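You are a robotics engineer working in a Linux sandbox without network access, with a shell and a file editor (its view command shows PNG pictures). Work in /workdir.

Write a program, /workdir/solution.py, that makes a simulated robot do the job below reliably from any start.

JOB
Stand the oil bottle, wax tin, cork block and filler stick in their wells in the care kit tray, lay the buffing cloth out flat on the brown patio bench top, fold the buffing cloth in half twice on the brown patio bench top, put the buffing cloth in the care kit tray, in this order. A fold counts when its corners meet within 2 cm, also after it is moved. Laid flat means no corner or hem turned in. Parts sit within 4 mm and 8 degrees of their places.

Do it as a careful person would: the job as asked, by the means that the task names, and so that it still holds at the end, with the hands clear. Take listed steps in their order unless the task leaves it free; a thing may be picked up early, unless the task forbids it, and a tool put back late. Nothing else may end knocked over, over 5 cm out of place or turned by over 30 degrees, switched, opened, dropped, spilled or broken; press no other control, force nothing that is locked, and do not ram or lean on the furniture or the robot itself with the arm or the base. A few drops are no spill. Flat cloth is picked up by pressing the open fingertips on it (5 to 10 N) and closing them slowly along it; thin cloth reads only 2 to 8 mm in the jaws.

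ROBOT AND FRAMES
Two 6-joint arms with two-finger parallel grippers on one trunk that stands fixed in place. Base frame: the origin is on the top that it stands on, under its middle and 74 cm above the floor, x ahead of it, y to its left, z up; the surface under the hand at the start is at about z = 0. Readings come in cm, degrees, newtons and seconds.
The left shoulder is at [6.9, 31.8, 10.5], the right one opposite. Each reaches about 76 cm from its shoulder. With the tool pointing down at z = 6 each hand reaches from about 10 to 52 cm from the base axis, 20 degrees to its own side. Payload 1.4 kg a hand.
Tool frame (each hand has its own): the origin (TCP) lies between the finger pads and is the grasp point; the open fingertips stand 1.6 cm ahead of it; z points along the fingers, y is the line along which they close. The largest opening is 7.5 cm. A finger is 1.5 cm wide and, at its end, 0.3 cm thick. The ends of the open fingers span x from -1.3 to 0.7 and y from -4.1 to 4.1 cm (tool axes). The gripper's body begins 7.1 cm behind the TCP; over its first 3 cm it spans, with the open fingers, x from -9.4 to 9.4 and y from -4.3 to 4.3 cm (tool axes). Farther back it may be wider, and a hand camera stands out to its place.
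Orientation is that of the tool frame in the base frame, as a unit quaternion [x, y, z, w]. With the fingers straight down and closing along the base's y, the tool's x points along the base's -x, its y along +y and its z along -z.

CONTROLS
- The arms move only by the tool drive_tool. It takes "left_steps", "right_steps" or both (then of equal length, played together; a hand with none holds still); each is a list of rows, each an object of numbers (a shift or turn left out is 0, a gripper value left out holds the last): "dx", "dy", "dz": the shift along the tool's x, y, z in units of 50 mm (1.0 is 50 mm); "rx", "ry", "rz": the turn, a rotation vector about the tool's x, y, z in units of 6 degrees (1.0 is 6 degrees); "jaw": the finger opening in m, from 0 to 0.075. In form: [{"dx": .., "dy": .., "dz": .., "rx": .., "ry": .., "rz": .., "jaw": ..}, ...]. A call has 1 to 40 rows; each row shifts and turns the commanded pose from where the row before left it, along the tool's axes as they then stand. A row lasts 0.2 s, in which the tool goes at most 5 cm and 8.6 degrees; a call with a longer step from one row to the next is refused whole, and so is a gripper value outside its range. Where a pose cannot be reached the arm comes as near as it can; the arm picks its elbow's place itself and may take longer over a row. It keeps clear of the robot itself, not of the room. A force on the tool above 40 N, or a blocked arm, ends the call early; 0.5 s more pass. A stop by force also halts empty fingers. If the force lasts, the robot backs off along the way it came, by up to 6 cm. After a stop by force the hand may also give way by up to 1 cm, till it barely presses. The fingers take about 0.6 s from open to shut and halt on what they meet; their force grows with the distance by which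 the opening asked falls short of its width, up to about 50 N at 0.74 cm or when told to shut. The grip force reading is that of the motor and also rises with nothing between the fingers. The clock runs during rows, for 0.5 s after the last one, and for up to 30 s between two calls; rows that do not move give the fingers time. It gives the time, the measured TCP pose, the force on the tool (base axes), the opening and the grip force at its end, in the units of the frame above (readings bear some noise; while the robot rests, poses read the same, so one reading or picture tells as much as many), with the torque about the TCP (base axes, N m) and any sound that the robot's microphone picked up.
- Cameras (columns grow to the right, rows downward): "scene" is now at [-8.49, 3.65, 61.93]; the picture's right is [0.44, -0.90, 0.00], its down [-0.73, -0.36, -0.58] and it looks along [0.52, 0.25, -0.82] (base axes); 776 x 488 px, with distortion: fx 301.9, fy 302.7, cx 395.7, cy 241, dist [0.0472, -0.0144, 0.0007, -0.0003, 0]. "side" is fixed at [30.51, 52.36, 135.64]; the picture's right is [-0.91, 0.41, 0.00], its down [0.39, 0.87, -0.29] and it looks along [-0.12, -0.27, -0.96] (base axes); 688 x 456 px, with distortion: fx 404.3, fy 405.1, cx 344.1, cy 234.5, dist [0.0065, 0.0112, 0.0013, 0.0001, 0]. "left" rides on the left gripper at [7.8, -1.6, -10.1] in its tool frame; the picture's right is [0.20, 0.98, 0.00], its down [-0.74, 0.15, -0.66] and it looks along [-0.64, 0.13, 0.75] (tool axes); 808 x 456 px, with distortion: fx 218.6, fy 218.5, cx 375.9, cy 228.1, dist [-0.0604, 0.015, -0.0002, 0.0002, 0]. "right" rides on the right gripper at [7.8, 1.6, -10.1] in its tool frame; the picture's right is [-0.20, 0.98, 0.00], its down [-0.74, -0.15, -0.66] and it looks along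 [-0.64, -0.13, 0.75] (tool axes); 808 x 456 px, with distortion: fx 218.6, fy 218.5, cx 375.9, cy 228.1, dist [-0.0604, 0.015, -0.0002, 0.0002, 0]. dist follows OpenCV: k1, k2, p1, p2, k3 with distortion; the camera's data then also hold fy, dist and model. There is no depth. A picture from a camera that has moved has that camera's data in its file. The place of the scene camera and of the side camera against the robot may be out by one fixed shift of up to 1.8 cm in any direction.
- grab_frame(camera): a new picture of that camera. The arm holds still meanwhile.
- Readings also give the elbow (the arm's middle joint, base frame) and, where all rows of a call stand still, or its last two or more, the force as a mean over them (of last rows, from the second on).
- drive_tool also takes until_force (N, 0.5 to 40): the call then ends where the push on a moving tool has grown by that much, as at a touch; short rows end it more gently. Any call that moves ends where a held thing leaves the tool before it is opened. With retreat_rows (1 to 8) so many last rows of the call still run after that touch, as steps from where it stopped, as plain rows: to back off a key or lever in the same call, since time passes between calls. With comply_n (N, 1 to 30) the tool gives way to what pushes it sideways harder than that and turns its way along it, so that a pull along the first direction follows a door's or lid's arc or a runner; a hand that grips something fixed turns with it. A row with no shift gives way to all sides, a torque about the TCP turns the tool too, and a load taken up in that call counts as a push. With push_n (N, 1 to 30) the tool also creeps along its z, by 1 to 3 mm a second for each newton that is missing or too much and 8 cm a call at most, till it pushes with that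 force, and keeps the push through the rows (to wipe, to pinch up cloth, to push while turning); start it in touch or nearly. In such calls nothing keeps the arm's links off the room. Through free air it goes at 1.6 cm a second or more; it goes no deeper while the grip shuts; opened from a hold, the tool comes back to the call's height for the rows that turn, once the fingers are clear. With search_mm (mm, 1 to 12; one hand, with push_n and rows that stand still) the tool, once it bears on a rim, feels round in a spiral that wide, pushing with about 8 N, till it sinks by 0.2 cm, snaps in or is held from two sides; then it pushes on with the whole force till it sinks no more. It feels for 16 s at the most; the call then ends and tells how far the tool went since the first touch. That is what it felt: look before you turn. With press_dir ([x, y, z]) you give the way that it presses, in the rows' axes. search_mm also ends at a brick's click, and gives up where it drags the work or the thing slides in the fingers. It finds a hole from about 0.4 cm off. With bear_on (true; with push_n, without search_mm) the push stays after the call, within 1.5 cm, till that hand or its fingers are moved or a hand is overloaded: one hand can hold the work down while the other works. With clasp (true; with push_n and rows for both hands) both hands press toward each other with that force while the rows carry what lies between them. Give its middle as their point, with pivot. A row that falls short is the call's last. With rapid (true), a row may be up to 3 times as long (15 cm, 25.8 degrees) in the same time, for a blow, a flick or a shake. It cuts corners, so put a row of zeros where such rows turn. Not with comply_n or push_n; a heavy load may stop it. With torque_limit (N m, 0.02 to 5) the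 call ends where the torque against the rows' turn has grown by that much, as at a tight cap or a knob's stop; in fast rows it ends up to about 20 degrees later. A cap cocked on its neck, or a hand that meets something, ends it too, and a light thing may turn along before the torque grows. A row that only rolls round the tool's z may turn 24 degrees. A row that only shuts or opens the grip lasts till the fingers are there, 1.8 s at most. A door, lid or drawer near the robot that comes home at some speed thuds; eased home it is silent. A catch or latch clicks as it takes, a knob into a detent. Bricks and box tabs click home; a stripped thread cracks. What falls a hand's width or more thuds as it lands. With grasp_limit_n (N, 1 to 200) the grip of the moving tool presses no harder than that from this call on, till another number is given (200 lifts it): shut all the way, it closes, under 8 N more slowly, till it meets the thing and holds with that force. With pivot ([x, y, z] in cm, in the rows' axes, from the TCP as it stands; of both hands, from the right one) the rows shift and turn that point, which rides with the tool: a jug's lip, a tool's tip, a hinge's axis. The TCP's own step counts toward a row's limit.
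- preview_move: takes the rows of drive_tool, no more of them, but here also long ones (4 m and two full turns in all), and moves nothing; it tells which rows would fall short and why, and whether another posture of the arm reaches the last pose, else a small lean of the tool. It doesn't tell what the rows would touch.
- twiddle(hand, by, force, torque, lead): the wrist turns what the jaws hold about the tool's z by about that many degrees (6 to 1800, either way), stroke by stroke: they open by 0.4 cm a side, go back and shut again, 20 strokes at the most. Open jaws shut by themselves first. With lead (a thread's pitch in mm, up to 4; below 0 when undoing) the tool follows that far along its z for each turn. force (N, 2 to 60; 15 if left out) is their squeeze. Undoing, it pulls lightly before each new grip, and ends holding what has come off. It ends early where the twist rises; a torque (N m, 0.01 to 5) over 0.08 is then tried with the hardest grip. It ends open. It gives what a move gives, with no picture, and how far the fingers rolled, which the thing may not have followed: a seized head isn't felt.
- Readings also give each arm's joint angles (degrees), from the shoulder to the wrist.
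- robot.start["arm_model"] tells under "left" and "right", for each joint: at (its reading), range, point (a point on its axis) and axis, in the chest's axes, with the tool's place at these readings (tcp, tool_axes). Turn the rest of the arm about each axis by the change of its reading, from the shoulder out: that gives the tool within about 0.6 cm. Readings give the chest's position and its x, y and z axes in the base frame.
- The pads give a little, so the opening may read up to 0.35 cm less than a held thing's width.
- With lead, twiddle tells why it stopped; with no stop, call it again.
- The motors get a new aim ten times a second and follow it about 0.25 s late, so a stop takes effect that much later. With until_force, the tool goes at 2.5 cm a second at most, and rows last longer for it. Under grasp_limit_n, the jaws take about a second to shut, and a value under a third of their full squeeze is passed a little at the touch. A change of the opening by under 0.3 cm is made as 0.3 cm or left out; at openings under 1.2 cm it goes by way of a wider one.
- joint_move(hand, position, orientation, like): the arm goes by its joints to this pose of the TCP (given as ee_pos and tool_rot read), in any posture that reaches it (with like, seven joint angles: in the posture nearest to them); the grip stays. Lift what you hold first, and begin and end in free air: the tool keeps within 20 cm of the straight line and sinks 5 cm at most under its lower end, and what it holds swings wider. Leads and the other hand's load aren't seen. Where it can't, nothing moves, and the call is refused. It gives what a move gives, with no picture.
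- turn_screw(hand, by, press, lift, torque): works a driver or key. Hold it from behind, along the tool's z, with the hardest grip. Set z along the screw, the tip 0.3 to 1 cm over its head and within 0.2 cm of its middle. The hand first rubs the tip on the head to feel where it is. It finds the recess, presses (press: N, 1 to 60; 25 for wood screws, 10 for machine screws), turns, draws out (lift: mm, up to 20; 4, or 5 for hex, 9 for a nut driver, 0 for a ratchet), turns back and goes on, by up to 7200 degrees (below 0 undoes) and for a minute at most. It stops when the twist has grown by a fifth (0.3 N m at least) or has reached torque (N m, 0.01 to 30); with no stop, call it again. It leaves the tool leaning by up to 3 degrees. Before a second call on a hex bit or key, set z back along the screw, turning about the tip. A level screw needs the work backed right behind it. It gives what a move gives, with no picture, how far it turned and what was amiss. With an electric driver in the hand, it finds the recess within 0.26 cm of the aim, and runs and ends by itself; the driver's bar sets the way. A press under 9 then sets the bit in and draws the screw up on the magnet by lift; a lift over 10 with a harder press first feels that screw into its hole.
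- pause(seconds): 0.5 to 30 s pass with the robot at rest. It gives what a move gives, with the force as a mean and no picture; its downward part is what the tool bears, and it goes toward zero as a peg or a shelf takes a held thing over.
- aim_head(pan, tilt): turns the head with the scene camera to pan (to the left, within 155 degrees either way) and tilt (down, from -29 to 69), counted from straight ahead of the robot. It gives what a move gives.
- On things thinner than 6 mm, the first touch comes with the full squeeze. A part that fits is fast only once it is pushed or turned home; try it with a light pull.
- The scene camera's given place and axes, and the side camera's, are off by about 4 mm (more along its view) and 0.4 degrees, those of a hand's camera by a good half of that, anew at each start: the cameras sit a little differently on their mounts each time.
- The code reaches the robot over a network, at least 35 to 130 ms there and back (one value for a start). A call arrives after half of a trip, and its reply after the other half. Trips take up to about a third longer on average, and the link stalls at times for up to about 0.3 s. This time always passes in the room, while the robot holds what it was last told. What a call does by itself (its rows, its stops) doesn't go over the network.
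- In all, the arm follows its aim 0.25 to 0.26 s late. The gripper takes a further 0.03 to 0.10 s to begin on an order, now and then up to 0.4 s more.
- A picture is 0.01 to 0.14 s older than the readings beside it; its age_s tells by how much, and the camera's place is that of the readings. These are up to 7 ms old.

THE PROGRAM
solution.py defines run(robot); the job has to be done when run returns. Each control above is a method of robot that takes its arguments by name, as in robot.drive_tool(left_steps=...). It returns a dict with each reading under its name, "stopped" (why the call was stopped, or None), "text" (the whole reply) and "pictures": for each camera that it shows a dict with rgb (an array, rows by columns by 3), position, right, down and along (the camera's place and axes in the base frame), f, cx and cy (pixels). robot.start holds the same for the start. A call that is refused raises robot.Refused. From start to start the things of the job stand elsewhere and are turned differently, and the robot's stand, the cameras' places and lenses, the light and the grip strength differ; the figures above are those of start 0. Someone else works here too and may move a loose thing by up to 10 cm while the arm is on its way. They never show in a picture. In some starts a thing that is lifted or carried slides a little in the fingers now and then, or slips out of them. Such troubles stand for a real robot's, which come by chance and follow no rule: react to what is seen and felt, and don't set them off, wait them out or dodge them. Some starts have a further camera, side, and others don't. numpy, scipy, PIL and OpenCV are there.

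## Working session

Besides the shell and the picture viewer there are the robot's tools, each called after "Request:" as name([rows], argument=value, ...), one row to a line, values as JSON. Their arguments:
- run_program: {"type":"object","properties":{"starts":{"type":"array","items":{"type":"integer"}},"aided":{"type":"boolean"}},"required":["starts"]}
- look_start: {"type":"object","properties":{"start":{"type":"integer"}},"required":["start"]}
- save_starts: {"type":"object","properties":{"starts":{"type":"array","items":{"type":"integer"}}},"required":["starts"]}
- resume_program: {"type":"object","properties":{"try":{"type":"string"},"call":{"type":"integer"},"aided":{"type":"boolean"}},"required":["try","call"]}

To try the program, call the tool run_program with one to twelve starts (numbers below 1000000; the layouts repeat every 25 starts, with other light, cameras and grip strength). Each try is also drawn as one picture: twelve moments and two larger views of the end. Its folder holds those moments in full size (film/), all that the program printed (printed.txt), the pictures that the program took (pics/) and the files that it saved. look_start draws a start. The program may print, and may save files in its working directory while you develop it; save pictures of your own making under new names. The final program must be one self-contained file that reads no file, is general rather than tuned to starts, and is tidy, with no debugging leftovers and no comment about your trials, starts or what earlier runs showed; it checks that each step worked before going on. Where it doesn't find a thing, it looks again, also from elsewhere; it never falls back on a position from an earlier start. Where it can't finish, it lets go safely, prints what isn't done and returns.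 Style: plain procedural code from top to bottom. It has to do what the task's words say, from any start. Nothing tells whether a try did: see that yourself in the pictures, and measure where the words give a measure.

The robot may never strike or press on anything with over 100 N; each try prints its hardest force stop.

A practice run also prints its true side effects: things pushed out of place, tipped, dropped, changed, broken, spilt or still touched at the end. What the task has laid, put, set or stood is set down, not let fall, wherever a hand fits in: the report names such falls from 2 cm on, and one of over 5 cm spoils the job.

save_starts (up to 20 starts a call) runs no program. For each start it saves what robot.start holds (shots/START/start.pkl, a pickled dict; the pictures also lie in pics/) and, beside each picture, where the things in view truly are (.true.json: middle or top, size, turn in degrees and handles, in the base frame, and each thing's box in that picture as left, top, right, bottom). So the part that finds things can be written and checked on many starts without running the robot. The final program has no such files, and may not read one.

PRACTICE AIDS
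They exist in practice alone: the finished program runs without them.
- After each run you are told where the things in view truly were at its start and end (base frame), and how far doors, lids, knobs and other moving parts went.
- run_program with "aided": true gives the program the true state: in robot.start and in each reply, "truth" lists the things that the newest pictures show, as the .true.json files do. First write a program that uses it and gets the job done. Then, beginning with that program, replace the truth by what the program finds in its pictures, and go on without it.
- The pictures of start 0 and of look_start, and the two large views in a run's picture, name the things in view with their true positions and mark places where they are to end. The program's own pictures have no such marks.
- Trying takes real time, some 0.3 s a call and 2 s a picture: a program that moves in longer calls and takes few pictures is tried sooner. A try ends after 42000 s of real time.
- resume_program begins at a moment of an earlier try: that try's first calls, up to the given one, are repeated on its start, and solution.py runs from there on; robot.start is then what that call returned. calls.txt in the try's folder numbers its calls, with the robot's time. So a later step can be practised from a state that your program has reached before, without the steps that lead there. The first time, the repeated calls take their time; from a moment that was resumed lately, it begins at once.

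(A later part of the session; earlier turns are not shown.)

```bash
cd /workdir/dev; cat x_all.py; cat dbg.py; cat sum2.py; cat show.py; cat pv.py
```

```text
import sys; sys.path.insert(0,'/workdir/dev')
from dbg import *
@guarded
def run(robot,box):
    B=core.begin
    def begin(r): job=B(r); box.append(job); hooks(job); return job
    core.begin=begin; core.print=log
    S=core.stand_in_well
    def stand(job,part): S(job,part); log('DONE',part.name,job.reading['time'],robot.calls)
    core.stand_in_well=stand
    core.run(robot); log('END',box[0].reading['time'],robot.calls)
"""dev helpers: truth, logging"""
import os,sys,pickle,time,core
from core import *
np.set_printoptions(precision=2,suppress=True,linewidth=200)
def start_no(): return int(os.getcwd().split('start')[-1])
LOGF=None
def log(*a,**k):
    global LOGF
    if LOGF is None: LOGF=open('log.txt','w')
    print(*a,file=LOGF,flush=True,**k)
class Spy:
    """wraps robot: remembers truth, keeps pictures"""
    def __init__(s,robot): s.r=robot; s.start=robot.start; s.Refused=robot.Refused; s.truth={t['name']:t for t in robot.start.get('truth') or []}; s.n=0; s.pics=[]; s.calls=0; s.t0=time.time(); s.cmd={h:read_pose(robot.start,h) for h in HANDS}; s.moves=[]
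    def __getattr__(s,name):
        f=getattr(s.r,name)
        def g(**kw):
            r=f(**kw); s.calls+=1
            if name=='drive_tool':
                for h in HANDS:
                    if h+'_steps' not in kw: continue
                    Q=[]
                    for w in kw[h+'_steps']:
                        s.cmd[h]=compose(s.cmd[h],(5*np.array([w.get(k,0) for k in('dx','dy','dz')]),rot(6*np.array([w.get(k,0) for k in('rx','ry','rz')])))); Q.append(inverse(h,s.cmd[h]))
                    if r['stopped']: s.cmd[h]=read_pose(r,h)
                    s.moves.append((h,Q,inverse(h,read_pose(r,h)),r['stopped'],s.calls))
            if name=='grab_frame':
                s.n+=1; s.truth.update({t['name']:t for t in r.get('truth') or []}); s.seen=[t['name'] for t in r.get('truth') or []]
            elif r.get('stopped'): log('STOPPED',name,r['stopped'][:170])
            elif name=='drive_tool' and 'out of reach' in r['text']: log('SHORT',[l for l in r['text'].splitlines() if 'out of reach' in l],[np.round(r[h+'_ee_pos']).tolist() for h in HANDS],[np.round(r[h+'_joint angles']).tolist() for h in HANDS])
            return r
        return g
_look=core.look
def look(job,camera,tag=''):
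    v=_look(job,camera); v.cam=camera; v.tag=tag; v.truth=dict(job.robot.truth); v.reading={k:x for k,x in job.reading.items() if k not in('pictures','text','truth','arm_model')}; v.arms={h:job.q[h].copy() for h in HANDS}
    w=SimpleNamespace(**vars(v)); os.makedirs('v',exist_ok=True); w.file=f'v/{len(job.robot.pics):03d}.png'; cv2.imwrite(w.file,v.rgb,[cv2.IMWRITE_PNG_COMPRESSION,1]); w.rgb=None; w.hidden=np.packbits(v.hidden); w.call=job.robot.calls
    job.robot.pics.append(w); return v
core.look=look
def dump(job):
    job.trace=job.hook=None
    pickle.dump((SimpleNamespace(**{k:v for k,v in vars(job).items() if k!='robot'}),job.robot.pics),open('views.pkl','wb'))
def load(run,keep=None):
    job,V=pickle.load(open(f'/workdir/runs/{run}/views.pkl','rb')); V=[v for v in V if not keep or keep(v)]; job.trace=print
    for v in V:
        v.rgb=cv2.imread(f'/workdir/runs/{run}/{v.file}') if hasattr(v,'file') else cv2.imdecode(v.png,1); v.hidden=np.unpackbits(v.hidden)[:v.rgb[:,:,0].size].reshape(v.rgb.shape[:2])>0
    return job,V
def keep(job,name): pickle.dump(SimpleNamespace(**{k:v for k,v in vars(job).items() if k not in('robot','reading','trace','hook')}),open(f'job_{name}.pkl','wb')); log('KEEP',name,'calls',job.robot.calls,'t',job.reading['time'])
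def restore(robot,run,name):
    job=pickle.load(open(f'/workdir/runs/{run}/job_{name}.pkl','rb')); job.robot=robot; job.trace=log; job.failed_spots=[]; job.hook=lambda name:cloth(job,'h '+name); note(job,robot.start); job.load=getattr(job,'load',dict.fromkeys(HANDS,np.zeros((0,3)))); return job
def miss(job,hand,pose):
    p,R=tool(job,hand); return p-pose[0],rotvec(R@pose[1].T)
def cloth(job,tag,cam='scene'):
    look(job,cam,tag); return truth_log(job,tag)
def truth_log(job,tag):
    t=job.robot.truth['buffing cloth']; C=np.array(t['own_corners'])
    log('CLOTH',tag,'' if 'buffing cloth' in job.robot.seen else 'STALE',C.tolist(),t['lies_open'],'t',job.reading['time'],'calls',job.robot.calls)
    return C
def tag(job,name): job.robot.pics[-1].tag=name
def spread(C): return round(max(norm(a[:2]-b[:2]) for a in C for b in C),1)
def wrap_fn(name,after=None,before=None):
    f=getattr(core,name)
    def g(*a,**k):
        if before: before(*a,**k)
        r=f(*a,**k)
        if after: after(r,*a,**k)
        return r
    setattr(core,name,g); globals()[name]=g
def _take(job,shape,spots,**k):
    [v for v in job.robot.pics if v.cam=='scene'][-1].spots=spots
wrap_fn('take',before=_take)
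def _pinched(r,job,spots,*a,**k):
    for h,p in spots.items(): log('  pinch',h,tip_of(p)[:2].round(1),'yaw',round(heading(p[1][:,1])-90),'tilt',round(math.degrees(math.acos(-p[1][2,2]))),'off',(tip_of(tool(job,h))-tip_of(p)).round(1),'w',width(job,h))
wrap_fn('pinch',_pinched)
def _pressed(r,job,spots,force,*a,**k):
    log('  press',force,*[((tip_of(tool(job,h))-tip_of(p)).round(1),job.reading[h+'_force']) for h,p in spots.items()])
wrap_fn('press',_pressed)
def true_parts(job,seated=True):
    for part in PARTS:
        job.places[part.name]=compose(job.tray,(at_height(part.seat,.6),np.eye(3)))

def parts_from_truth(job):
    for part in PARTS:
        for n,t in job.robot.truth.items():
            if n.endswith(part.name): job.places[part.name]=(at_height(t['centre'],t['foot_top_z'][0]),rot_z(t['yaw']+90))
def state(job,name):
    shape=see_cloth(job); t=job.robot.truth['buffing cloth']['lies_open']; tag(job,f'{name} {t} {shape.cover:.2f}'); C=truth_log(job,name)
    if shape.cover>.7 or name[0]!='s':
        q=four_sides(shape); log('  quad',q.corners.round(1).tolist(),'sides',q.sides.round(1),'gaps',q.gaps.round(1)); shape.quad=q
    if name[0]!='s':
        D=np.linalg.norm(C[:,None]-C,axis=-1); log('  pairs',np.sort(D[np.triu_indices(4,1)]).round(1))
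    return shape,t
def guarded(f):
    def run(robot):
        import traceback
        box=[]
        try: f(Spy(robot),box)
        except Exception as e: log('FAILED',traceback.format_exc()[-900:])
        finally:
            if box: dump(box[0])
    return run
def end_job(robot,run):
    job=pickle.load(open(f'/workdir/runs/{run}/views.pkl','rb'))[0]; job.robot=robot; job.trace=log; note(job,robot.start); return job
def corners(job): return np.array(job.robot.truth['buffing cloth']['own_corners'])
def closeup(job,hand,point,tag,yaw=None,z=7):
    yaw=bearing(hand,point) if yaw is None else yaw
    p=at_height(np.array(point[:2])-3*direction(yaw),z)
    travel(job,{hand:nearest_pose(job,hand,p,attitude(yaw,10),job.q[hand])},{hand:7.5}); note(job,job.robot.pause(seconds=.5)); look(job,hand,tag); return truth_log(job,tag)
def dist(job,tag,cam='scene'):
    C=cloth(job,tag,cam); log('  d01 d12 d23 d30 d02 d13',[float(round(norm(C[i]-C[j]),1)) for i,j in ((0,1),(1,2),(2,3),(3,0),(0,2),(1,3))]); return C
def take_at(job,pts,yaws=None):
    spots={h:pinch_pose(job,h,np.array(p[:2]),(yaws or {}).get(h,0)) for h,p in pts.items()}
    travel(job,{h:above(p,4) for h,p in spots.items()},dict.fromkeys(spots,4)); pinch(job,spots); return spots
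def rapid(job,hands,offsets):
    rows={}
    for h in hands:
        base=job.command[h]; poses=[base]+[(base[0]+np.array(o[:3],float),rot(np.array(o[3:6] if len(o)>3 else (0,0,0),float))@base[1]) for o in offsets]
        rows[h]=[row_between(a,b) for a,b in zip(poses,poses[1:])]; job.command[h]=poses[-1]
    drive(job,rows,rapid=True)
def jshake(job,hands,dqs):
    rows={}
    for h in hands:
        q=inverse(h,job.command[h]); poses=[job.command[h]]+[forward(h,q+np.array(d,float)) for d in dqs]
        rows[h]=[row_between(a,b) for a,b in zip(poses,poses[1:])]; job.command[h]=poses[-1]
    t=job.reading['time']; drive(job,rows,rapid=True); log('  shake took',round(job.reading['time']-t,1),len(dqs),[l for l in job.reading['text'].split('\n') if 'reach' in l or 'stop' in l])
def variant():
    import fcntl
    with open('/workdir/dev/queue.txt','r+') as f:
        fcntl.flock(f,fcntl.LOCK_EX); L=f.read().splitlines(); f.seek(0); f.truncate(); f.write('\n'.join(L[1:]))
    log('VARIANT',L[0]); return SimpleNamespace(**eval('dict(%s)'%L[0]))
def flat108(robot,box):
    job=restore(robot,'042_start108','parts'); box.append(job)
    travel(job,{h:above(rest_pose(job,h),1) for h in HANDS})
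    return job,state(job,'s5')[0]
def pairs(job,tag,cam='scene',P=((0,1),(3,2))):
    look(job,cam,tag); C=corners(job); log('PAIRS',tag,*[(C[j]-C[i]).round(1) for i,j in P],'z',C[:,2],'tips',*[tip_of(tool(job,h)).round(1) for h in HANDS],'w',[width(job,h) for h in HANDS],'' if 'buffing cloth' in job.robot.seen else 'STALE'); return C
def move_tips(job,routes,axes,step=2.5): carry(job,routes,axes,step)
def half108(robot,box,run='052_start108'):
    job=end_job(robot,run); box.append(job); job.hook=lambda n:None
    job.command={h:read_pose(robot.start,h) for h in HANDS}
    for k in range(2): travel(job,{h:above(rest_pose(job,h),1-k) for h in HANDS})
    return job,state(job,'f1')[0]
LIMIT=[1900]
def save(job): pickle.dump(SimpleNamespace(**{k:v for k,v in vars(job).items() if k not in('robot','reading','trace','hook')}),open(f'job_{job.robot.calls}.pkl','wb'))
def hooks(job):
    job.trace=log; count=itertools.count()
    def hook(name,shape=None):
        if name in('open','in','deep','shut','lshut','arc','swept','end'):
            if name=='open': tag(job,name); C=corners(job); o=np.argsort(-C[:,0]); job.order=[*sorted(o[:2],key=lambda k:C[k,2]),*sorted(o[2:],key=lambda k:-C[k,2])]
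            else:
                if name in('lshut','arc','swept'): look(job,'left',name)
                look(job,'right',name)
            C=corners(job)[job.order]; t=tip_of(tool(job,'right')); save(job); log('  call',job.robot.calls)
            return log('#',name.ljust(6),'B',C[0],'rel',*(C[1:]-C[0]).round(1),'MAX %.1f'%max(norm(a-b) for a in C for b in C),'| held-tip',*(C[2:]-t).round(1),'z %.1f'%t[2],'w',[width(job,h) for h in HANDS],'' if 'buffing cloth' in job.robot.seen else 'STALE')
        if name=='tip': return tag(job,name)
        if name=='stag': tag(job,'stag'); C=corners(job); C=C[np.argsort(C[:,2])]; return log('  true',*(C[1:]-C[0]).round(1),'dy %.1f dx %.1f MAX %.1f'%(np.ptp(C[:,1]),np.ptp(C[:,0]),max(norm(a-b) for a in C for b in C)))
        if name in('sshut','sin','sunder'): look(job,'left',name)
        if shape is None: look(job,'scene')
        t=job.robot.truth['buffing cloth']; C=np.array(t['own_corners']); D=np.sort(np.linalg.norm(C[:,None]-C,axis=-1)[np.triu_indices(4,1)]).round(1); k=next(count)
        s=f"@{k} {name} call {job.robot.calls} t {job.reading['time']:.0f} open {t['lies_open']}"+('' if 'buffing cloth' in job.robot.seen else ' STALE')
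        if shape is not None:
            s+=f' cover {shape.cover:.2f}'
            if name!='flat' or shape.cover>.8: q=four_sides(shape); s+=f' sides {q.sides.round(1)} gaps {q.gaps.round(1)}'+(f' shear {q.shear:.1f}' if shape.cover>.8 else '')
            pickle.dump(SimpleNamespace(**{k:v for k,v in vars(job).items() if k not in('robot','reading','trace','hook')}),open(f'job_{job.robot.calls}.pkl','wb'))
        if name!='flat': s+=f' pairs {D} w {[width(job,h) for h in HANDS]}'
        if name=='flat' and job.reading['time']>LIMIT[0]: log(s); raise KeyError('time')
        log(s); log('   C',C.tolist()); [v for v in job.robot.pics if v.cam=='scene'][-1].tag=f"{name}{k} {t['lies_open']}"
    job.hook=hook
def resume(robot,box,run,call):
    job=pickle.load(open(f'/workdir/runs/{run}/job_{call}.pkl','rb')); job.robot=robot; job.aim=getattr(job,'aim',dict.fromkeys(HANDS,np.zeros(3))); job.on_cloth=True; job.berth=1.2; job.next_hem=getattr(job,'next_hem',-90); job.edge=getattr(job,'edge',job.tray[0][0]+29.5); note(job,robot.start); box.append(job); hooks(job); return job
import sys,glob,re
for f in sorted(glob.glob(f'/workdir/runs/{sys.argv[1]}*/log.txt')):
    L=open(f).read().splitlines(); out=[]
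    for l in L:
        if l.startswith('DONE filler'): out.append('parts@'+l.split()[3])
        elif l.startswith('@'):
            w=l.split(); name=w[1]
            if name in('flat','turned','moved'):
                s=('' if name=='flat' else name)+w[7]
                m=re.search(r'gaps \[(.*?)\] shear (\S+)',l)
                if m and float(w[7])>.9: g=[float(x) for x in m[1].split()]; s+=f'(g{g.index(max(g))}={max(g)},s{m[2]})'
                out.append(s)
            elif name in('fold','squared','stow'):
                p=[float(x) for x in re.search(r'pairs \[(.*?)\]',l)[1].split()]
                out.append(f'{name.upper()}[{w[3]}]'+(f'{p[0]}/{p[1]}' if p[5]>25 else f'{p[5]}'))
        elif l.startswith('lay '): out.append('OUT' if 'True' in l else 'IN')
        elif l.startswith('turn'): out.append(l.replace(' ','_').upper())
        elif l.startswith('TROUBLE') or l.startswith('Stopped'): out.append('!<'+re.sub(r'stopped in row \d+ ','',l[8:])[:48]+'>')
        elif 'Error' in l: out.append(l)
    print('==',f.split('/')[-2],' '.join(out))
"""show.py run[,run] [tagfilter] : top views of the logged scene/side pictures"""
import sys; sys.path.insert(0,'/workdir/dev')
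from dbg import *
from mont import mont
import glob
def top(v,xs=(5,65),ys=(-58,12),cell=.22,z=0.2):
    G=grid_points(xs,ys,cell,z)[::-1,::-1]; im=sample(v.rgb.astype(np.float32),project(v,G)).astype(np.uint8)[:,:,::-1].copy()
    t=v.truth.get('buffing cloth')
    if t:
        for k,p in enumerate(t['own_corners']):
            p=on_plane(v,project(v,np.array(p,float)),z); c=(int((G[0,0,1]-p[1])/cell),int((G[0,0,0]-p[0])/cell)); cv2.circle(im,c,2,(0,0,255),-1); cv2.putText(im,str(k),(c[0]+3,c[1]),0,.4,(255,0,0),1)
    for h,p in getattr(v,'spots',{}).items():
        a,b=[tip_of(p)+s*2*p[1][:,1] for s in (1,-1)]; cv2.line(im,*[(int((G[0,0,1]-q[1])/cell),int((G[0,0,0]-q[0])/cell)) for q in (a,b)],(0,160,0) if h=='left' else (255,0,255),2)
    return im
if __name__=='__main__':
    ims=[];lab=[]; tags=sys.argv[2].split(',') if len(sys.argv)>2 else None
    for d in sorted(sum([glob.glob(f'/workdir/runs/{r}*') for r in sys.argv[1].split(',')],[])):
        run=d.split('/')[-1]; job,V=load(run,lambda v:v.tag)
        for v in V:
            if v.tag and (not tags or any(v.tag.startswith(t) for t in tags)):
                if v.cam=='side': v.pose=v.given[0]+job.scene_error[:3],v.given[1]
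                ims.append(top(v) if v.cam not in HANDS else cv2.resize(v.rgb[20:340,170:580,::-1],(319,273))); lab.append(run[9:]+' '+v.tag)
    mont(ims,int(sys.argv[3]) if len(sys.argv)>3 else min(5,len(ims)),float(sys.argv[4]) if len(sys.argv)>4 else 1,'/workdir/dev/m1.png',lab)
from show import *
ims=[];lab=[]
for d in sorted(sum([glob.glob(f'/workdir/runs/{r}*') for r in sys.argv[1].split(',')],[])):
    run=d.split('/')[-1]; job,V=load(run,lambda v:v.tag in sys.argv[2].split(','))
    for v in V:
        C=np.array(v.truth['buffing cloth']['own_corners']); p=project(v,C.mean(0)); S=3; W=(130,100)
        im=cv2.resize(np.clip(cv2.getRectSubPix(v.rgb,W,tuple(map(float,p)))[...,::-1]*1.0,0,255).astype(np.uint8),None,fx=S,fy=S,interpolation=cv2.INTER_CUBIC)
        D=np.linalg.norm(C[:,None]-C,axis=-1).max()
        if len(sys.argv)>3:
            for q in project(v,C): cv2.circle(im,tuple(int(x) for x in (q-p+np.array(W)/2)*S),2,(0,0,255),-1)
        print(run,v.tag,'cam',(v.pose[0]-C.mean(0)).round(1),'MAX %.1f'%D,(C[np.argsort(C[:,2])]-C[np.argmin(C[:,2])])[1:].round(1).tolist())
        ims.append(im); lab.append(f'{run[9:]} {v.tag} {D:.1f}')
mont(ims,4,1,'m1.png',lab)
```

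```bash
cd /workdir/dev; cat src/62_parts.py src/64_stand.py
```

```text
# --------------------------------------------------------------------------- planning how to move a part


def seat_pose(job, part):
    return compose(job.tray, (at_height(part.seat, TRAY_FLOOR), np.eye(3)))


def is_seated(job, part):
    place = job.places[part.name]
    return norm(place[0] - seat_pose(job, part)[0]) < 0.6 and place[1][2, 2] > math.cos(math.radians(7))


def above(pose, height):
    return pose[0] + height * UP, pose[1]


def backed_off(pose, distance):
    return pose[0] - distance * pose[1][:, 2], pose[1]


def grip_pose(part, place, spin, pitch):
    """The tool's pose with the middle of the pads on a part's axis; spin and pitch are in the part's own frame."""
    axes = attitude(spin, pitch)
    pad, lowest = axes @ (-0.3, 0, max(0.7, 2.05 - part.size[-1])), (finger_corners(1, 0) @ axes.T)[:, 2].min()
    return compose(place, (np.array([-pad[0], -pad[1], part.grip - lowest]), axes))


def way_out(part, pitch):
    """How far the open hand has to back off from a grip to be clear of the part."""
    cosine, sine = np.abs(direction(pitch))
    return (part.height - part.grip) * cosine + part.size[0] * sine + 2.0


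def best_grip(job, hand, part, place, side, pitch, slack):
    """The cost and spin of the roomiest grip on a part at a place, of those that the arm can take and lift.

    side tells across which of a block's sides the jaws close, slack how much wider than the part they open.
    """
    askew = (0, 12, -12) if slack > RELEASE_SLACK else (0,)
    spins = [(spin, 0) for spin in range(0, 360, 12)] if len(part.size) == 1 else [
        (90 * side + turn + off, abs(off) / 2) for turn in (0, 180) for off in askew]
    opening, options = min(7.5, 2 * part.size[-1 - side] + slack), []
    for spin, cost in spins:
        pose = grip_pose(part, place, spin, pitch)
        poses = [pose, (pose[0] + at_height(direction(bearing(hand, pose[0])), 5), pose[1]),
                 *(backed_off(pose, share * way_out(part, pitch)) for share in (0.5, 1))]
        lowest = min(place_points(pose, finger_corners(way, opening))[:, 2].min() for way in (1, -1))
        if lowest > ground_level(job, pose[0]) % TRAY_HEIGHT - 0.25 and all(joints_for(job, hand, pose, 5) is not None for pose in poses):
            room = clearance(job, hand, poses, opening).min()
            if room > 0.05:
                tilt, roll = math.degrees(math.acos(min(1.0, -pose[1][2, 2]))), joints_for(job, hand, pose)[5]
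                options.append((cost + 4 / min(room + 0.6, 3) + (roll / 70) ** 2 + (tilt / 23) ** 2, spin))
    return min(options, default=(math.inf, None))


def plan_move(job, part, place, goals):
    """The easiest way for one hand to take a part from its place to one of these poses, or None."""
    plans = []
    pitches = range(-20, 45, 4) if place[1][2, 2] > 0.7 else [way * pitch for way in (1, -1) for pitch in range(42, 133, 6)]
    for hand, side, pitch in itertools.product(HANDS, range(len(part.size)), pitches):
        cost, spin = best_grip(job, hand, part, place, side, pitch, min(GRIP_SLACK, 2 * part.size[-1]))
        for goal in goals if spin is not None else ():
            goal_cost, goal_spin = best_grip(job, hand, part, goal, side, pitch, RELEASE_SLACK)
            if goal_spin is not None:
                tried = sum(old.hand == hand and abs(old.pitch - pitch) < 5 for old in job.failed_plans)
                plans.append(SimpleNamespace(
                    cost=cost + goal_cost + side + 1.5 * tried, hand=hand, span=2 * part.size[-1 - side], place=place, spin=spin, pitch=pitch,
                    goal=goal, goal_axes=grip_pose(part, goal, goal_spin, pitch)[1], way_out=way_out(part, pitch)))
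    return min(plans, key=lambda plan: plan.cost, default=None)


def free_spots(job):
    """Points of the bench with much room round them, near enough for both arms."""
    spots = grid_points((24, 38), (-21, 0), 3).reshape(-1, 3)
    room = np.min([distance_to(thing, spots) for thing in obstacles(job)], axis=0)
    return spots[np.argsort(np.linalg.norm(spots - ARM_BASE["left"], axis=1) - 4 * np.minimum(room, 9))[:2]]


def plan_part(job, part):
    """The next move for a part: into its well if that is easy, else to a handier place on the bench."""
    place = job.places.pop(part.name)
    plan = plan_move(job, part, place, [seat_pose(job, part)]) if place[1][2, 2] > 0.7 else None
    spots = free_spots(job)
    if not plan or plan.cost > 11.5 and np.linalg.norm(spots - place[0], axis=1).min() > 4:
        turns = (0,) if len(part.size) == 1 else (0, 45, -45)
        plan = (plan_move(job, part, place, [(spot, rot_z(bearing("left", spot) + turn)) for spot in spots for turn in turns]) or plan
                or plan_move(job, part, place, [lying_pose(part, spots[0], yaw) for yaw in (30, 210)]))
    job.places[part.name] = place
    if not plan:
        raise Trouble("it is out of reach")
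    return plan
# --------------------------------------------------------------------------- standing the parts in their wells


def lift(job, hand, height):
    carry(job, {hand: [tip_of(tool(job, hand)) + height * UP]}, step=1.5)


def refit(job, view, part, place, shift, tilt, turn):
    """A part's pose and its agreement with a picture, searched about a place on the ground."""
    middle = place_points(place, UP * part.height / 2)
    return fit_part(job, view, part, place, (middle, np.eye(3)), (shift, shift, min(shift, 0.4), tilt, tilt, turn))


def pick(job, part, plan):
    """Look at the part from just above it, grip it and lift it; gives its pose in the tool's frame.

    One that slides far down in the fingers could swing: the plan then is to put it back.
    """
    hand, opening = plan.hand, min(7.5, plan.span + min(GRIP_SLACK, 2 * part.size[-1]))
    hover = backed_off(grip_pose(part, plan.place, plan.spin, plan.pitch), plan.way_out)
    travel(job, {hand: backed_off(hover, 1)}, {hand: opening})
    come_to(job, {hand: hover})
    view = look(job, hand)
    place, agreement = max((refit(job, view, part, plan.place, shift, 0.5, 3) for shift in (0.4, 0.8)), key=lambda fit: fit[1])
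    job.trace("hover", round(agreement, 2), place[0] - plan.place[0])
    if agreement < 0.45:
        raise Trouble(f"the {part.name} isn't where it was")
    pose = grip_pose(part, place, plan.spin, plan.pitch)
    come_to(job, {hand: backed_off(pose, 2.0)})
    come_to(job, {hand: pose})
    set_jaws(job, {hand: [plan.span + 0.6, plan.span + 0.6, 0]}, grasp_limit_n=GRIP_FORCE)
    if abs(width(job, hand) - plan.span) > 0.7:
        raise Trouble(f"the fingers missed the {part.name}")
    grip = compose(invert(tool(job, hand)), (place[0], place[1] @ rot_z(wrap(plan.spin, 90) * (len(part.size) == 2))))
    grip[0][1] = 0
    del job.places[part.name]
    job.load[hand] = place_points(grip, part_hull(part))
    lift(job, hand, 4.5)
    held = see_held(job, hand, part, grip)
    if (held[0] - grip[0])[2] > 1.3 and place[1][2, 2] > 0.99:
        plan.goal, plan.goal_axes = place, pose[1]
    return held


def see_held(job, hand, part, grip):
    """The pose of a held part in the tool's frame: near to what it was, unless it has clearly slid or swung."""
    view, frame = look(job, hand), tool(job, hand)
    pads = backed_off(frame, -0.5)[0], rot_z(heading(frame[1][:, 1]) - 90)
    colours, fits = bench_colours(job, view), []
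    for drop, spread, doubt in ((0, (0.15, 0.1, 0.12, 0.6, 0.8, 1), 0), (0, (0.3, 0.18, 0.3, 1.2, 1.5, 1), 0.06),
                                (0, (0.2, 0.15, 0.9, 0.8, 1.5, 1), 0.1), (0, (0.2, 0.15, 0.2, 0.8, 12, 1), 0.18),
                                (part.height / 4, (0.3, 0.15, 0.7, 0.8, 3, 1), 0.12)):
        pose, agreement = fit_part(job, view, part, above(compose(frame, grip), -drop), pads, spread)
        fits.append((pose, agreement, agreement + likeness(job, view, colours, part, pose[0][None], pose[1], 1)[0] - doubt))
    pose, agreement, _ = max(fits, key=lambda fit: fit[2])
    job.trace("held", np.array([fit[2] for fit in fits]), place_points(invert(frame), pose[0]) - grip[0], rotvec(frame[1].T @ pose[1] @ grip[1].T))
    if agreement < 0.34 or width(job, hand) < part.size[-1]:
        raise Trouble(f"the {part.name} doesn't show between the fingers")
    grip = compose(invert(frame), pose)
    job.load[hand] = place_points(grip, part_hull(part))
    return grip


def see_seat(job, hand, part, grip):
    """Where a held part's seat is by the hand's camera, in that arm's own reckoning."""
    view = look(job, hand)
    hide_part(view, part, compose(tool(job, hand), grip))
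    for other in PARTS:
        if other.name in job.places:
            hide_part(view, other, job.places[other.name])
    believed = view.pose
    if not fit_to_tray(view, job.tray, (0.5, 0.7)):
        raise Trouble("the tray isn't where it was")
    return compose(believed, compose(invert(view.pose), seat_pose(job, part)))


def release(job, plan):
    """Open the fingers a little and back off from the part that they held."""
    hand, pose = plan.hand, tool(job, plan.hand)
    set_jaws(job, {hand: [plan.span + RELEASE_SLACK] * 3})
    job.load[hand] = np.zeros((0, 3))
    glide(job, {hand: [backed_off(pose, plan.way_out)]}, 1.0)


def tool_over(part, goal, grip, axes):
    """The tool's pose that puts a part, held with this grip, at a goal, with the tool as near to these axes as can be."""
    turn = heading(goal[1].T @ axes[:, 1]) - heading(grip[1][1])
    turn = turn if len(part.size) == 1 else 180 * round(turn / 180)
    return compose((goal[0], goal[1] @ rot_z(turn)), invert(grip))


def set_down(job, part, plan, grip):
    """Put a held part down on the bench."""
    hand = plan.hand
    travel(job, {hand: above(tool_over(part, plan.goal, grip, plan.goal_axes), 5)})
    pose = tool_over(part, plan.goal, see_held(job, hand, part, grip), plan.goal_axes)
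    come_to(job, {hand: above(pose, 1.5)})
    glide(job, {hand: [above(pose, -0.6)]}, 0.8)
    release(job, plan)
    job.places[part.name] = plan.goal


def lower(job, hand, pose):
    """Take a part down to its seat, circling a little if it bears on the rim; tells whether it got there."""
    def height():
        job.trace("down", tool(job, hand)[0] - pose[0])
        return (tool(job, hand)[0] - pose[0])[2]

    glide(job, {hand: [above(pose, 0.4)]}, 0.6)
    for radius in (0.3, 0.5, 0.62, 0.75, 0.9):
        if height() > 1.1:
            ring = [at_height(radius * direction(angle), 0.3) for angle in range(0, 360, 45)] + [0.3 * UP]
            follow(job, {hand: [must_reach(job, hand, (pose[0] + offset, pose[1])) for offset in ring]})
    if height() < 1.35:
        glide(job, {hand: [above(pose, -0.4)]}, 0.6)
    return height() < 0.5


def insert(job, part, plan, grip):
    """Bring a held part over its well, line the two up by the hand's camera and lower it in."""
    hand, lip = plan.hand, RACK_TOP - TRAY_FLOOR
    for short, high in ((12, 6), (16, 8), (8, 8), (14, 8)):
        # The grip is checked short of the well, whose rim could be taken for the part's foot.
        position, axes = above(tool_over(part, plan.goal, grip, plan.goal_axes), high)
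        travel(job, {hand: within_reach(job, hand, (position - at_height(short * direction(bearing(hand, position)), 0), axes))})
        grip = see_held(job, hand, part, grip)
        travel(job, {hand: above(tool_over(part, plan.goal, grip, plan.goal_axes), 5)})
        for height in (lip + 1.6, lip + 0.7, lip + 0.5, None):
            seat = see_seat(job, hand, part, grip)
            pose = tool_over(part, seat, grip, plan.goal_axes)
            off = place_points(invert(seat), compose(tool(job, hand), grip)[0])
            job.trace("off", off, rotvec(seat[1].T @ tool(job, hand)[1] @ grip[1]))
            if height is None or (norm(off[:2]) < 0.16 and off[2] < lip + 1.0):
                break
            come_to(job, {hand: above(pose, height)})
        if lower(job, hand, pose):
            release(job, plan)
            job.places[part.name] = seat_pose(job, part)
            return
        lift(job, hand, 6)
    raise Trouble(f"the {part.name} doesn't go into its well")


def follow_tray(job, view):
    """Keep track of the tray, should it have been moved."""
    for part in PARTS:
        if part.name in job.places:
            hide_part(view, part, job.places[part.name])
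    view.hidden |= cv2.dilate(yellowness(view), np.ones((7, 7))) > 0.9
    seen_from = view.pose
    match = fit_to_tray(view, job.tray, (0.5, 0.5), (6, 4, 3, 2))
    view.pose = seen_from
    tray = tray_in_view(match, job.tray) if match else spot_tray(view)
    view.hidden[:] = False
    if not tray:
        raise Trouble("the tray isn't in sight")
    job.trace("tray", tray[0] - job.tray[0])
    for part in PARTS:
        if part.name in job.places and is_seated(job, part):
            job.places[part.name] = compose(tray, compose(invert(job.tray), job.places[part.name]))
    job.tray = tray


def find_part(job, view, part):
    """A part's pose in a picture: where it was last known, else in its well or perched on the rim, else anywhere; or None."""
    seat, colours = seat_pose(job, part), bench_colours(job, view)
    for guess in filter(None, (job.places.get(part.name), seat)):
        fits, perches = [], [(1, (0.3, 10, 5), 0.22), (1.5, (0.3, 5, 5), 0.22)] if norm(guess[0] - seat[0]) < 0.6 else []
        for rise, spread, doubt in [(0, (0.15, 0.5, 2), 0)] + perches:
            place, agreement = refit(job, view, part, above(guess, rise), *spread)
            score = likeness(job, view, colours, part, place[0][None], place[1], 1)[0]
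            job.trace("known", part.name, rise, round(agreement, 2), round(score, 2))
            if agreement > 0.5 and score > 0.25:
                fits.append((agreement + score - doubt, place))
            elif not rise:
                fits.append((agreement + score, None))
        place = max(fits, key=lambda fit: fit[0])[1]
        if place:
            return place
    return spot_part(job, view, part) or (spot_part(job, view, part, lying=True) if len(part.size) == 1 else None)


def survey(job, needed):
    """Look where the tray and the parts are now; if the needed one doesn't show, look from elsewhere."""
    park(job)
    view = look_towards(job, (42, 10))
    follow_tray(job, view)
    places = {part.name: find_part(job, view, part) for part in PARTS}
    for target in ((35, -25), (35, 35)):
        places[needed.name] = places[needed.name] or find_part(job, look_towards(job, target), needed)
    job.places = {name: place for name, place in places.items() if place}
    if needed.name not in job.places:
        raise Trouble(f"the {needed.name} isn't in sight")


def let_go_safely(job, plan):
    """After a mishap, put down what the hand still holds on a free spot, and get the hand clear."""
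    hand = plan.hand
    for spot in [*free_spots(job)] * 2:
        with contextlib.suppress(Trouble):
            if len(job.load[hand]) and width(job, hand) > 1:
                lift(job, hand, max(1, 11 - tip_of(tool(job, hand))[2]))
                axes = rot_z(bearing(hand, spot) - bearing(hand, tool(job, hand)[0])) @ tool(job, hand)[1]
                load = job.load[hand] @ axes.T
                pose = spot - at_height(load.mean(0), load[:, 2].min()), axes
                travel(job, {hand: within_reach(job, hand, above(pose, 5))})
                carry(job, {hand: [tip_of(above(pose, -0.6))]}, {hand: axes}, 0.8)
            job.load[hand] = np.zeros((0, 3))
            set_jaws(job, {hand: [max(width(job, hand), min(7.5, plan.span + RELEASE_SLACK))] * 3})
            return carry(job, {hand: [tip_of(backed_off(tool(job, hand), plan.way_out))]}, step=1.5)
    raise Trouble(f"the {hand} hand doesn't get clear")


def stand_in_well(job, part):
    """Move a part till it is seen to stand in its well."""
    problem, job.failed_plans = "it keeps coming out", []
    for _ in range(12):
        plan = None
        try:
            survey(job, part)
            if is_seated(job, part):
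                return
            plan = plan_part(job, part)
            job.trace("plan", part.name, plan.goal[0], plan.hand, round(plan.cost, 1), plan.pitch, plan.spin, plan.span, plan.place[0], plan.place[1][:, 2])
            grip = pick(job, part, plan)
            (insert if norm(plan.goal[0] - seat_pose(job, part)[0]) < 1 else set_down)(job, part, plan, grip)
        except Trouble as trouble:
            job.trace("TROUBLE", trouble)
            problem = trouble
            if plan:
                job.failed_plans.append(plan)
                let_go_safely(job, plan)
    raise Trouble(f"the {part.name} isn't in its well: {problem}")
```

```bash
cd /workdir/dev; python3 sum2.py 217; grep -n "STOPPED\|SHORT" ../runs/217*/log.txt | cut -c1-420
```

```text
== 217_start209 parts@309.4 0.22 0.37 OUT 0.9 IN 0.92(g0=0.6,s0.6) turned0.84 IN 0.91(g0=0.4,s0.9) turned0.83 turned0.79 IN 0.91(g2=0.6,s0.6) turned0.86 IN 0.96(g1=2.4,s2.0) 0.95(g0=2.0,s1.0) turned0.83 turned0.76 IN 0.98(g0=0.8,s0.6) 0.98(g3=0.7,s0.6) 1.0(g3=0.8,s-0.1) FOLD[486]0.3/0.5 FOLD[494]0.3/0.5 FOLD[502]0.3/0.5 FOLD[565]0.9 STOW[567]0.9 STOW[575]0.8 STOW[583]0.7 STOW[615]0.8 parts@1331.6
== 217_start210 !<the wax tin doesn't go into its well> !<the wax tin doesn't go into its well> parts@680.5 0.25 0.2 0.27 IN 0.45 OUT 0.9 IN 0.96(g2=2.7,s-1.2) 0.96(g2=2.0,s-0.8) turned0.87 turned0.76 IN 0.95(g3=1.7,s-0.8) 0.94(g2=1.3,s-1.8) 0.96(g2=1.6,s-1.2) 0.96(g2=1.3,s-0.7) FOLD[674]0.3/4.4 FOLD[682]0.4/4.1 FOLD[690]0.3/4.1 FOLD[753]8.3 STOW[755]8.3 STOW[763]7.8 !<the folded cloth's corners don't meet> 0.25 OUT 0.27 IN 0.42 OUT 0.73 IN 0.93(g2=1.7,s-0.3) turned0.95(g0=2.3,s-1.1) IN 0.96(g0=1.6,s-0.1) 0.96(g0=1.1,s-0.1) FOLD[972]1.5/2.7 FOLD[980]1.5/2.8 FOLD[1044]3.2 STOW[1046]3.2 STOW[1054]2.9 STOW[1062]3.0 STOW[1094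]2.8 parts@2196.9
== 217_start211 !<(left hand): the held thing left the tool; the c> parts@420.8 0.21 0.21 OUT 0.29 IN 0.44 OUT 0.88 IN 0.9 turned0.82 turned0.77 IN 0.92(g2=0.4,s0.7) turned0.9 turned0.86 IN 0.98(g3=0.6,s0.2) 0.98(g2=0.5,s0.2) !<(right hand): the arm was blocked (forearm on so> 0.33 IN 0.33 OUT 0.64 IN 0.8 OUT 0.55 IN 0.72 0.29 IN 0.6 TURN_ROUND 0.58 IN 0.63 OUT 0.82 IN 0.8 OUT 0.71 IN 0.84 turned0.9 IN 0.96(g0=1.1,s0.0) 0.96(g0=1.1,s0.0) 0.96(g0=1.1,s0.0) 0.96(g0=1.1,s-0.0) 0.96(g0=1.1,s-0.1)     if name=='flat' and job.reading['time']>LIMIT[0]: log(s); raise KeyError('time') KeyError: 'time'
== 217_start212 parts@356.8 0.21 0.28 IN 0.56 OUT 0.76 IN 0.96(g1=3.6,s2.4) turned0.9 turned0.84 IN 0.98(g0=0.7,s0.3) 0.98(g0=0.7,s0.4) moved0.98(g2=1.4,s-0.7) FOLD[397]0.2/0.3 FOLD[405]0.2/0.4 !<the fold has come out askew> 0.51 OUT 0.45 OUT 0.33 IN !<(left hand): the force on the tool passed its li> 0.63 IN 0.68 IN 0.98(g0=1.0,s-0.3) 0.98(g0=1.1,s-0.3) moved0.98(g2=1.6,s-1.2) FOLD[588]0.4/0.5 FOLD[596]0.5/0.5 FOLD[659]1.4 STOW[661]1.4 STOW[669]1.3 STOW[677]1.3 STOW[710]1.7 parts@1531.0
== 217_start213 parts@314.0 0.2 0.25 OUT 0.3 0.28 OUT 0.34 IN 0.3 OUT 0.32 IN 0.97(g0=2.0,s-2.4) turned0.93(g1=2.1,s0.1) turned0.92(g1=1.9,s0.1) IN 0.98(g1=1.1,s1.1) turned0.93(g0=1.4,s1.1) turned0.89 IN 0.97(g2=1.0,s-0.9) turned0.95(g1=2.0,s0.1) turned0.92(g1=1.6,s0.5) IN 0.99(g1=1.1,s0.8) 0.99(g1=0.7,s0.8) 0.98(g1=0.8,s0.2) FOLD[625]0.6/1.5 FOLD[633]0.6/1.4 FOLD[696]1.8 STOW[698]1.8 STOW[706]1.8 STOW[714]1.9 STOW[746]1.8 parts@1563.1
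== 217_start214 parts@311.5 0.21 0.37 OUT 0.42 IN 0.74 OUT 0.94(g2=2.7,s-1.7) IN 0.91(g2=1.4,s-1.0) turned0.87 IN 0.91(g3=0.9,s-1.1) turned0.9 IN 0.98(g3=1.1,s-0.0) turned0.9 turned0.85 IN 0.98(g0=1.2,s-0.5) 0.98(g0=1.3,s-0.7) 0.99(g0=1.3,s-0.4) FOLD[476]0.2/1.3 FOLD[484]0.2/1.2 FOLD[547]2.8 STOW[549]2.8 STOW[557]2.6 STOW[565]2.6 STOW[597]1.9 parts@1323.6
== 217_start215 parts@311.2 0.23 0.38 OUT 0.37 IN 0.99(g3=0.7,s0.1) 0.99(g3=0.7,s0.1) FOLD[310]1.1/1.4 FOLD[318]1.0/1.4 FOLD[381]2.6 STOW[383]2.6 STOW[391]2.1 STOW[399]1.9 !<the folded cloth's corners don't meet> 0.26 OUT 0.29 IN 0.45 OUT 0.84 IN 0.91(g0=0.9,s2.1) turned0.87 turned0.85 IN 0.9 turned0.81 turned0.78 IN 0.95(g1=2.3,s2.9) turned0.94(g0=2.4,s-0.1) turned0.92(g0=2.3,s-0.9) IN 0.98(g0=0.8,s-0.1) 0.98(g0=0.8,s0.0) FOLD[692]0.9/1.1 FOLD[700]0.9/1.1 FOLD[763]1.9 STOW[765]1.9 STOW[773]1.5 STOW[781]1.4 STOW[813]1.4 !<the folded cloth's corners don't meet> 0.25 0.35 IN 0.47 OUT 0.37 IN 0.93(g1=2.0,s2.5) turned0.88 turned0.79 IN 0.97(g1=0.8,s1.1)     if name=='flat' and job.reading['time']>LIMIT[0]: log(s); raise KeyError('time') KeyError: 'time'
== 217_start216 parts@306.9 0.23 0.36 IN 0.47 OUT 0.81 IN 0.96(g1=3.7,s2.4) turned0.93(g0=4.2,s-1.0) turned0.88 IN 0.98(g0=1.0,s-0.3) 0.98(g0=1.1,s-0.4) FOLD[377]0.6/0.6 FOLD[385]0.6/0.6 FOLD[393]0.6/0.6 FOLD[456]0.7 STOW[458]0.7 STOW[466]0.8 STOW[474]0.7 STOW[506]0.8 parts@1050.7
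== 217_start217 parts@311.7 0.25 0.27 OUT 0.37 IN !<left hand out of reach, approached as far as the> !<a hand didn't get to its place> 0.39 IN 0.63 OUT 0.94(g3=1.9,s-0.8) 0.98(g2=0.9,s-1.6) 0.99(g2=0.8,s-1.2) 0.98(g2=0.9,s-1.3) 0.98(g2=0.8,s-1.3) IN 0.99(g2=0.4,s-0.8) 0.99(g0=0.5,s-0.8) 0.99(g3=0.5,s-0.6) !<the cloth isn't held by its middle> 0.65 OUT 0.95(g1=3.7,s1.5) 0.96(g1=1.3,s1.2) IN 0.85 turned0.78 turned0.71 IN 0.94(g2=0.5,s-0.8) turned0.93(g2=1.2,s1.9) IN 0.98(g2=0.6,s0.9) 0.98(g2=0.6,s0.9) 0.99(g0=0.4,s0.1) FOLD[659]0.2/0.6 FOLD[667]0.2/0.6 FOLD[730]24.8 STOW[732]24.8 STOW[740]24.8 STOW[748]24.8 STOW[756]24.8 STOW[764]24.7 STOW[796]25.0 parts@1687.1
== 217_start218 parts@295.7 0.21 0.31 OUT 0.69 IN 0.9 turned0.91(g0=1.3,s-0.0) IN 0.94(g1=3.4,s2.3) turned0.85 turned0.73 IN 0.87 turned0.87 IN 0.76 IN 0.81 TURN_ROUND 0.78 IN 0.81 OUT 0.97(g1=1.8,s-0.5) OUT 0.95(g0=2.7,s-1.6) IN 0.97(g1=1.5,s2.2) 0.98(g1=0.9,s0.2) FOLD[568]0.3/0.5 FOLD[576]0.4/0.4 FOLD[639]1.7 STOW[641]1.7 STOW[649]1.4 STOW[657]1.4 STOW[689]1.3 parts@1473.5
== 217_start219 parts@324.4 0.22 0.38 OUT !<right hand out of reach, approached as far as th> 0.39 OUT !<the fingers don't get hold of the cloth> 0.39 OUT !<right hand out of reach, approached as far as th> 0.4 OUT !<right hand out of reach, approached as far as th> 0.25 OUT 0.37 OUT !<(left hand): the force on the tool passed its li> 0.39 OUT 0.36 OUT 0.36 IN 0.71 OUT 0.78 IN 0.8 IN 0.72 OUT 0.94(g3=1.7,s0.9) 0.97(g3=1.7,s0.6) 0.96(g3=1.6,s-0.0) FOLD[536]0.6/1.2 FOLD[544]0.5/1.3 !<right hand out of reach, approached as far as th> 0.26 OUT 0.34 IN 0.46 OUT 0.37 IN 0.88 turned0.85 turned0.86 IN 0.9 turned0.83 IN 0.91(g0=1.1,s-0.1) turned0.79 turned0.8 IN 0.91(g2=0.3,s-0.2) turned0.89 IN 0.97(g0=0.8,s0.2) 0.97(g0=0.9,s-0.0)     if name=='flat' and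 job.reading['time']>LIMIT[0]: log(s); raise KeyError('time') KeyError: 'time'
== 217_start220 parts@265.6 0.2 0.34 OUT 0.38 IN 0.96(g1=1.7,s2.6) 0.99(g1=0.6,s1.3) 0.99(g1=0.6,s0.5) FOLD[299]0.7/0.7 FOLD[307]0.7/0.7 FOLD[315]0.7/0.7 FOLD[378]0.7 STOW[380]0.7 STOW[388]0.8 STOW[420]0.9 parts@854.4
../runs/217_start209/log.txt:210:STOPPED drive_tool stopped in row 7 (left hand): the held thing left the tool; the commanded pose is now the measured one
../runs/217_start210/log.txt:306:STOPPED drive_tool stopped in row 14 (left hand): the held thing left the tool; the commanded pose is now the measured one
../runs/217_start210/log.txt:312:STOPPED drive_tool stopped in row 7 (left hand): the held thing left the tool; the commanded pose is now the measured one
../runs/217_start210/log.txt:331:STOPPED drive_tool stopped in row 7 (left hand): the held thing left the tool; the commanded pose is now the measured one
../runs/217_start210/log.txt:490:STOPPED drive_tool stopped in row 5 (right hand): the held thing left the tool; the commanded pose is now the measured one
../runs/217_start210/log.txt:527:STOPPED drive_tool stopped in row 7 (left hand): the held thing left the tool; the commanded pose is now the measured one
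../runs/217_start211/log.txt:51:STOPPED drive_tool stopped in row 8 (left hand): the held thing left the tool; the commanded pose is now the measured one
../runs/217_start211/log.txt:220:STOPPED drive_tool stopped in row 2 (right hand): the held thing left the tool; the commanded pose is now the measured one
../runs/217_start211/log.txt:241:STOPPED drive_tool stopped in row 7 (right hand): the held thing left the tool; the commanded pose is now the measured one
../runs/217_start211/log.txt:313:STOPPED drive_tool stopped in row 20 (right hand): the arm was blocked (forearm on something outside); the commanded pose is now the measured one
../runs/217_start211/log.txt:342:STOPPED drive_tool stopped in row 6 (right hand): the held thing left the tool; the commanded pose is now the measured one
../runs/217_start211/log.txt:363:STOPPED drive_tool stopped in row 6 (left hand): the held thing left the tool; the commanded pose is now the measured one
../runs/217_start211/log.txt:382:STOPPED drive_tool stopped in row 2 (right hand): the held thing left the tool; the commanded pose is now the measured one
../runs/217_start211/log.txt:396:STOPPED drive_tool stopped in row 7 (left hand): the held thing left the tool; the commanded pose is now the measured one
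../runs/217_start211/log.txt:427:STOPPED drive_tool stopped in row 2 (left hand): the held thing left the tool; the commanded pose is now the measured one
../runs/217_start212/log.txt:218:STOPPED drive_tool stopped in row 6 (left hand): the held thing left the tool; the commanded pose is now the measured one
../runs/217_start212/log.txt:289:STOPPED drive_tool stopped in row 2 (left hand): the force on the tool passed its limit at 51 N (the readings are from after the stop); the commanded pose is now the measured one
../runs/217_start212/log.txt:298:STOPPED drive_tool stopped in row 6 (left hand): the held thing left the tool; the commanded pose is now the measured one
../runs/217_start212/log.txt:309:STOPPED drive_tool stopped in row 7 (right hand): the held thing left the tool; the commanded pose is now the measured one
../runs/217_start213/log.txt:161:STOPPED drive_tool stopped in row 5 (left hand): the held thing left the tool; the commanded pose is now the measured one
../runs/217_start213/log.txt:170:STOPPED drive_tool stopped in row 7 (left hand): the held thing left the tool; the commanded pose is now the measured one
../runs/217_start213/log.txt:173:STOPPED drive_tool stopped in row 2 (left hand): the held thing left the tool; the commanded pose is now the measured one
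../runs/217_start213/log.txt:197:STOPPED drive_tool stopped in row 7 (right hand): the held thing left the tool; the commanded pose is now the measured one
../runs/217_start213/log.txt:208:STOPPED drive_tool stopped in row 2 (right hand): the held thing left the tool; the commanded pose is now the measured one
../runs/217_start214/log.txt:168:STOPPED drive_tool stopped in row 4 (right hand): the held thing left the tool; the commanded pose is now the measured one
../runs/217_start214/log.txt:201:STOPPED drive_tool stopped in row 6 (right hand): the held thing left the tool; the commanded pose is now the measured one
../runs/217_start215/log.txt:282:STOPPED drive_tool stopped in row 7 (left hand): the held thing left the tool; the commanded pose is now the measured one
../runs/217_start215/log.txt:293:STOPPED drive_tool stopped in row 5 (right hand): the held thing left the tool; the commanded pose is now the measured one
../runs/217_start215/log.txt:314:STOPPED drive_tool stopped in row 4 (left hand): the held thing left the tool; the commanded pose is now the measured one
../runs/217_start215/log.txt:315:STOPPED drive_tool stopped in row 3 (right hand): the held thing left the tool; the commanded pose is now the measured one
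../runs/217_start215/log.txt:331:STOPPED drive_tool stopped in row 5 (right hand): the held thing left the tool; the commanded pose is now the measured one
../runs/217_start215/log.txt:472:STOPPED drive_tool stopped in row 7 (right hand): the held thing left the tool; the commanded pose is now the measured one
../runs/217_start215/log.txt:501:STOPPED drive_tool stopped in row 6 (left hand): the held thing left the tool; the commanded pose is now the measured one
../runs/217_start216/log.txt:164:STOPPED drive_tool stopped in row 7 (left hand): the held thing left the tool; the commanded pose is now the measured one
../runs/217_start216/log.txt:183:STOPPED drive_tool stopped in row 7 (left hand): the held thing left the tool; the commanded pose is now the measured one
../runs/217_start216/log.txt:213:STOPPED drive_tool stopped in row 7 (left hand): the held thing left the tool; the commanded pose is now the measured one
../runs/217_start217/log.txt:161:STOPPED drive_tool stopped in row 2 (left hand): the held thing left the tool; the commanded pose is now the measured one
../runs/217_start217/log.txt:180:STOPPED drive_tool stopped in row 6 (left hand): the held thing left the tool; the commanded pose is now the measured one
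../runs/217_start217/log.txt:186:SHORT ["left hand out of reach, approached as far as the arm can: row 1 (row 1: the arm can't take that pose from this posture; short by 0.0 cm and 3.0 degrees)"] [[38.0, -6.0, 3.0], [49.0, -31.0, 2.0]] [[48.0, 53.0, 0.0, 50.0, 75.0, 102.0, 72.0], [-1.0, 48.0, 0.0, 60.0, 70.0, 86.0, -25.0]]
../runs/217_start217/log.txt:289:STOPPED drive_tool stopped in row 2 (right hand): the held thing left the tool; the commanded pose is now the measured one
../runs/217_start218/log.txt:169:STOPPED drive_tool stopped in row 7 (right hand): the held thing left the tool; the commanded pose is now the measured one
../runs/217_start218/log.txt:179:STOPPED drive_tool stopped in row 7 (right hand): the held thing left the tool; the commanded pose is now the measured one
../runs/217_start218/log.txt:192:STOPPED drive_tool stopped in row 6 (right hand): the held thing left the tool; the commanded pose is now the measured one
../runs/217_start218/log.txt:287:STOPPED drive_tool stopped in row 5 (left hand): the held thing left the tool; the commanded pose is now the measured one
../runs/217_start219/log.txt:173:SHORT ["right hand out of reach, approached as far as the arm can: row 1 (row 1: the arm can't take that pose from this posture; short by 0.0 cm and 3.0 degrees)"] [[51.0, -7.0, 2.0], [29.0, -19.0, 2.0]] [[39.0, 54.0, 0.0, 52.0, 40.0, 88.0, -3.0], [15.0, 2.0, 0.0, 127.0, 49.0, 90.0, 71.0]]
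../runs/217_start219/log.txt:196:STOPPED drive_tool stopped in row 5 (left hand): the held thing left the tool; the commanded pose is now the measured one
../runs/217_start219/log.txt:199:SHORT ["right hand out of reach, approached as far as the arm can: row 1 (row 1: the arm can't take that pose from this posture; short by 0.0 cm and 3.0 degrees)"] [[52.0, -9.0, 2.0], [31.0, -18.0, 2.0]] [[40.0, 61.0, 0.0, 40.0, 44.0, 86.0, -7.0], [17.0, 6.0, 0.0, 123.0, 49.0, 90.0, 77.0]]
../runs/217_start219/log.txt:211:SHORT ['right hand out of reach, approached as far as the arm can: row 4 (row 4: joint 4 at its end (1 is at the shoulder); short by 0.9 cm and 0.0 degrees)'] [[21.0, -4.0, 35.0], [18.0, -30.0, 36.0]] [[80.0, 2.0, 0.0, 62.0, 75.0, 136.0, 73.0], [-29.0, -46.0, 0.0, 84.0, 83.0, 66.0, -11.0]]
../runs/217_start219/log.txt:229:STOPPED drive_tool stopped in row 4 (left hand): the held thing left the tool; the commanded pose is now the measured one
../runs/217_start219/log.txt:232:STOPPED drive_tool stopped in row 2 (left hand): the force on the tool passed its limit at 56 N (the readings are from after the stop); the commanded pose is now the measured one
../runs/217_start219/log.txt:271:STOPPED drive_tool stopped in row 6 (left hand): the held thing left the tool; the commanded pose is now the measured one
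../runs/217_start219/log.txt:282:STOPPED drive_tool stopped in row 7 (left hand): the held thing left the tool; the commanded pose is now the measured one
../runs/217_start219/log.txt:293:STOPPED drive_tool stopped in row 7 (left hand): the held thing left the tool; the commanded pose is now the measured one
../runs/217_start219/log.txt:380:SHORT ['right hand out of reach, approached as far as the arm can: row 1 (row 1: joint 6 at its end (1 is at the shoulder); short by 0.0 cm and 5.0 degrees)'] [[52.0, -13.0, 10.0], [50.0, -27.0, 3.0]] [[47.0, 53.0, 0.0, 44.0, 45.0, 89.0, -91.0], [-15.0, 54.0, 0.0, 68.0, 84.0, 45.0, 116.0]]
../runs/217_start219/log.txt:389:STOPPED drive_tool stopped in row 7 (right hand): the held thing left the tool; the commanded pose is now the measured one
```

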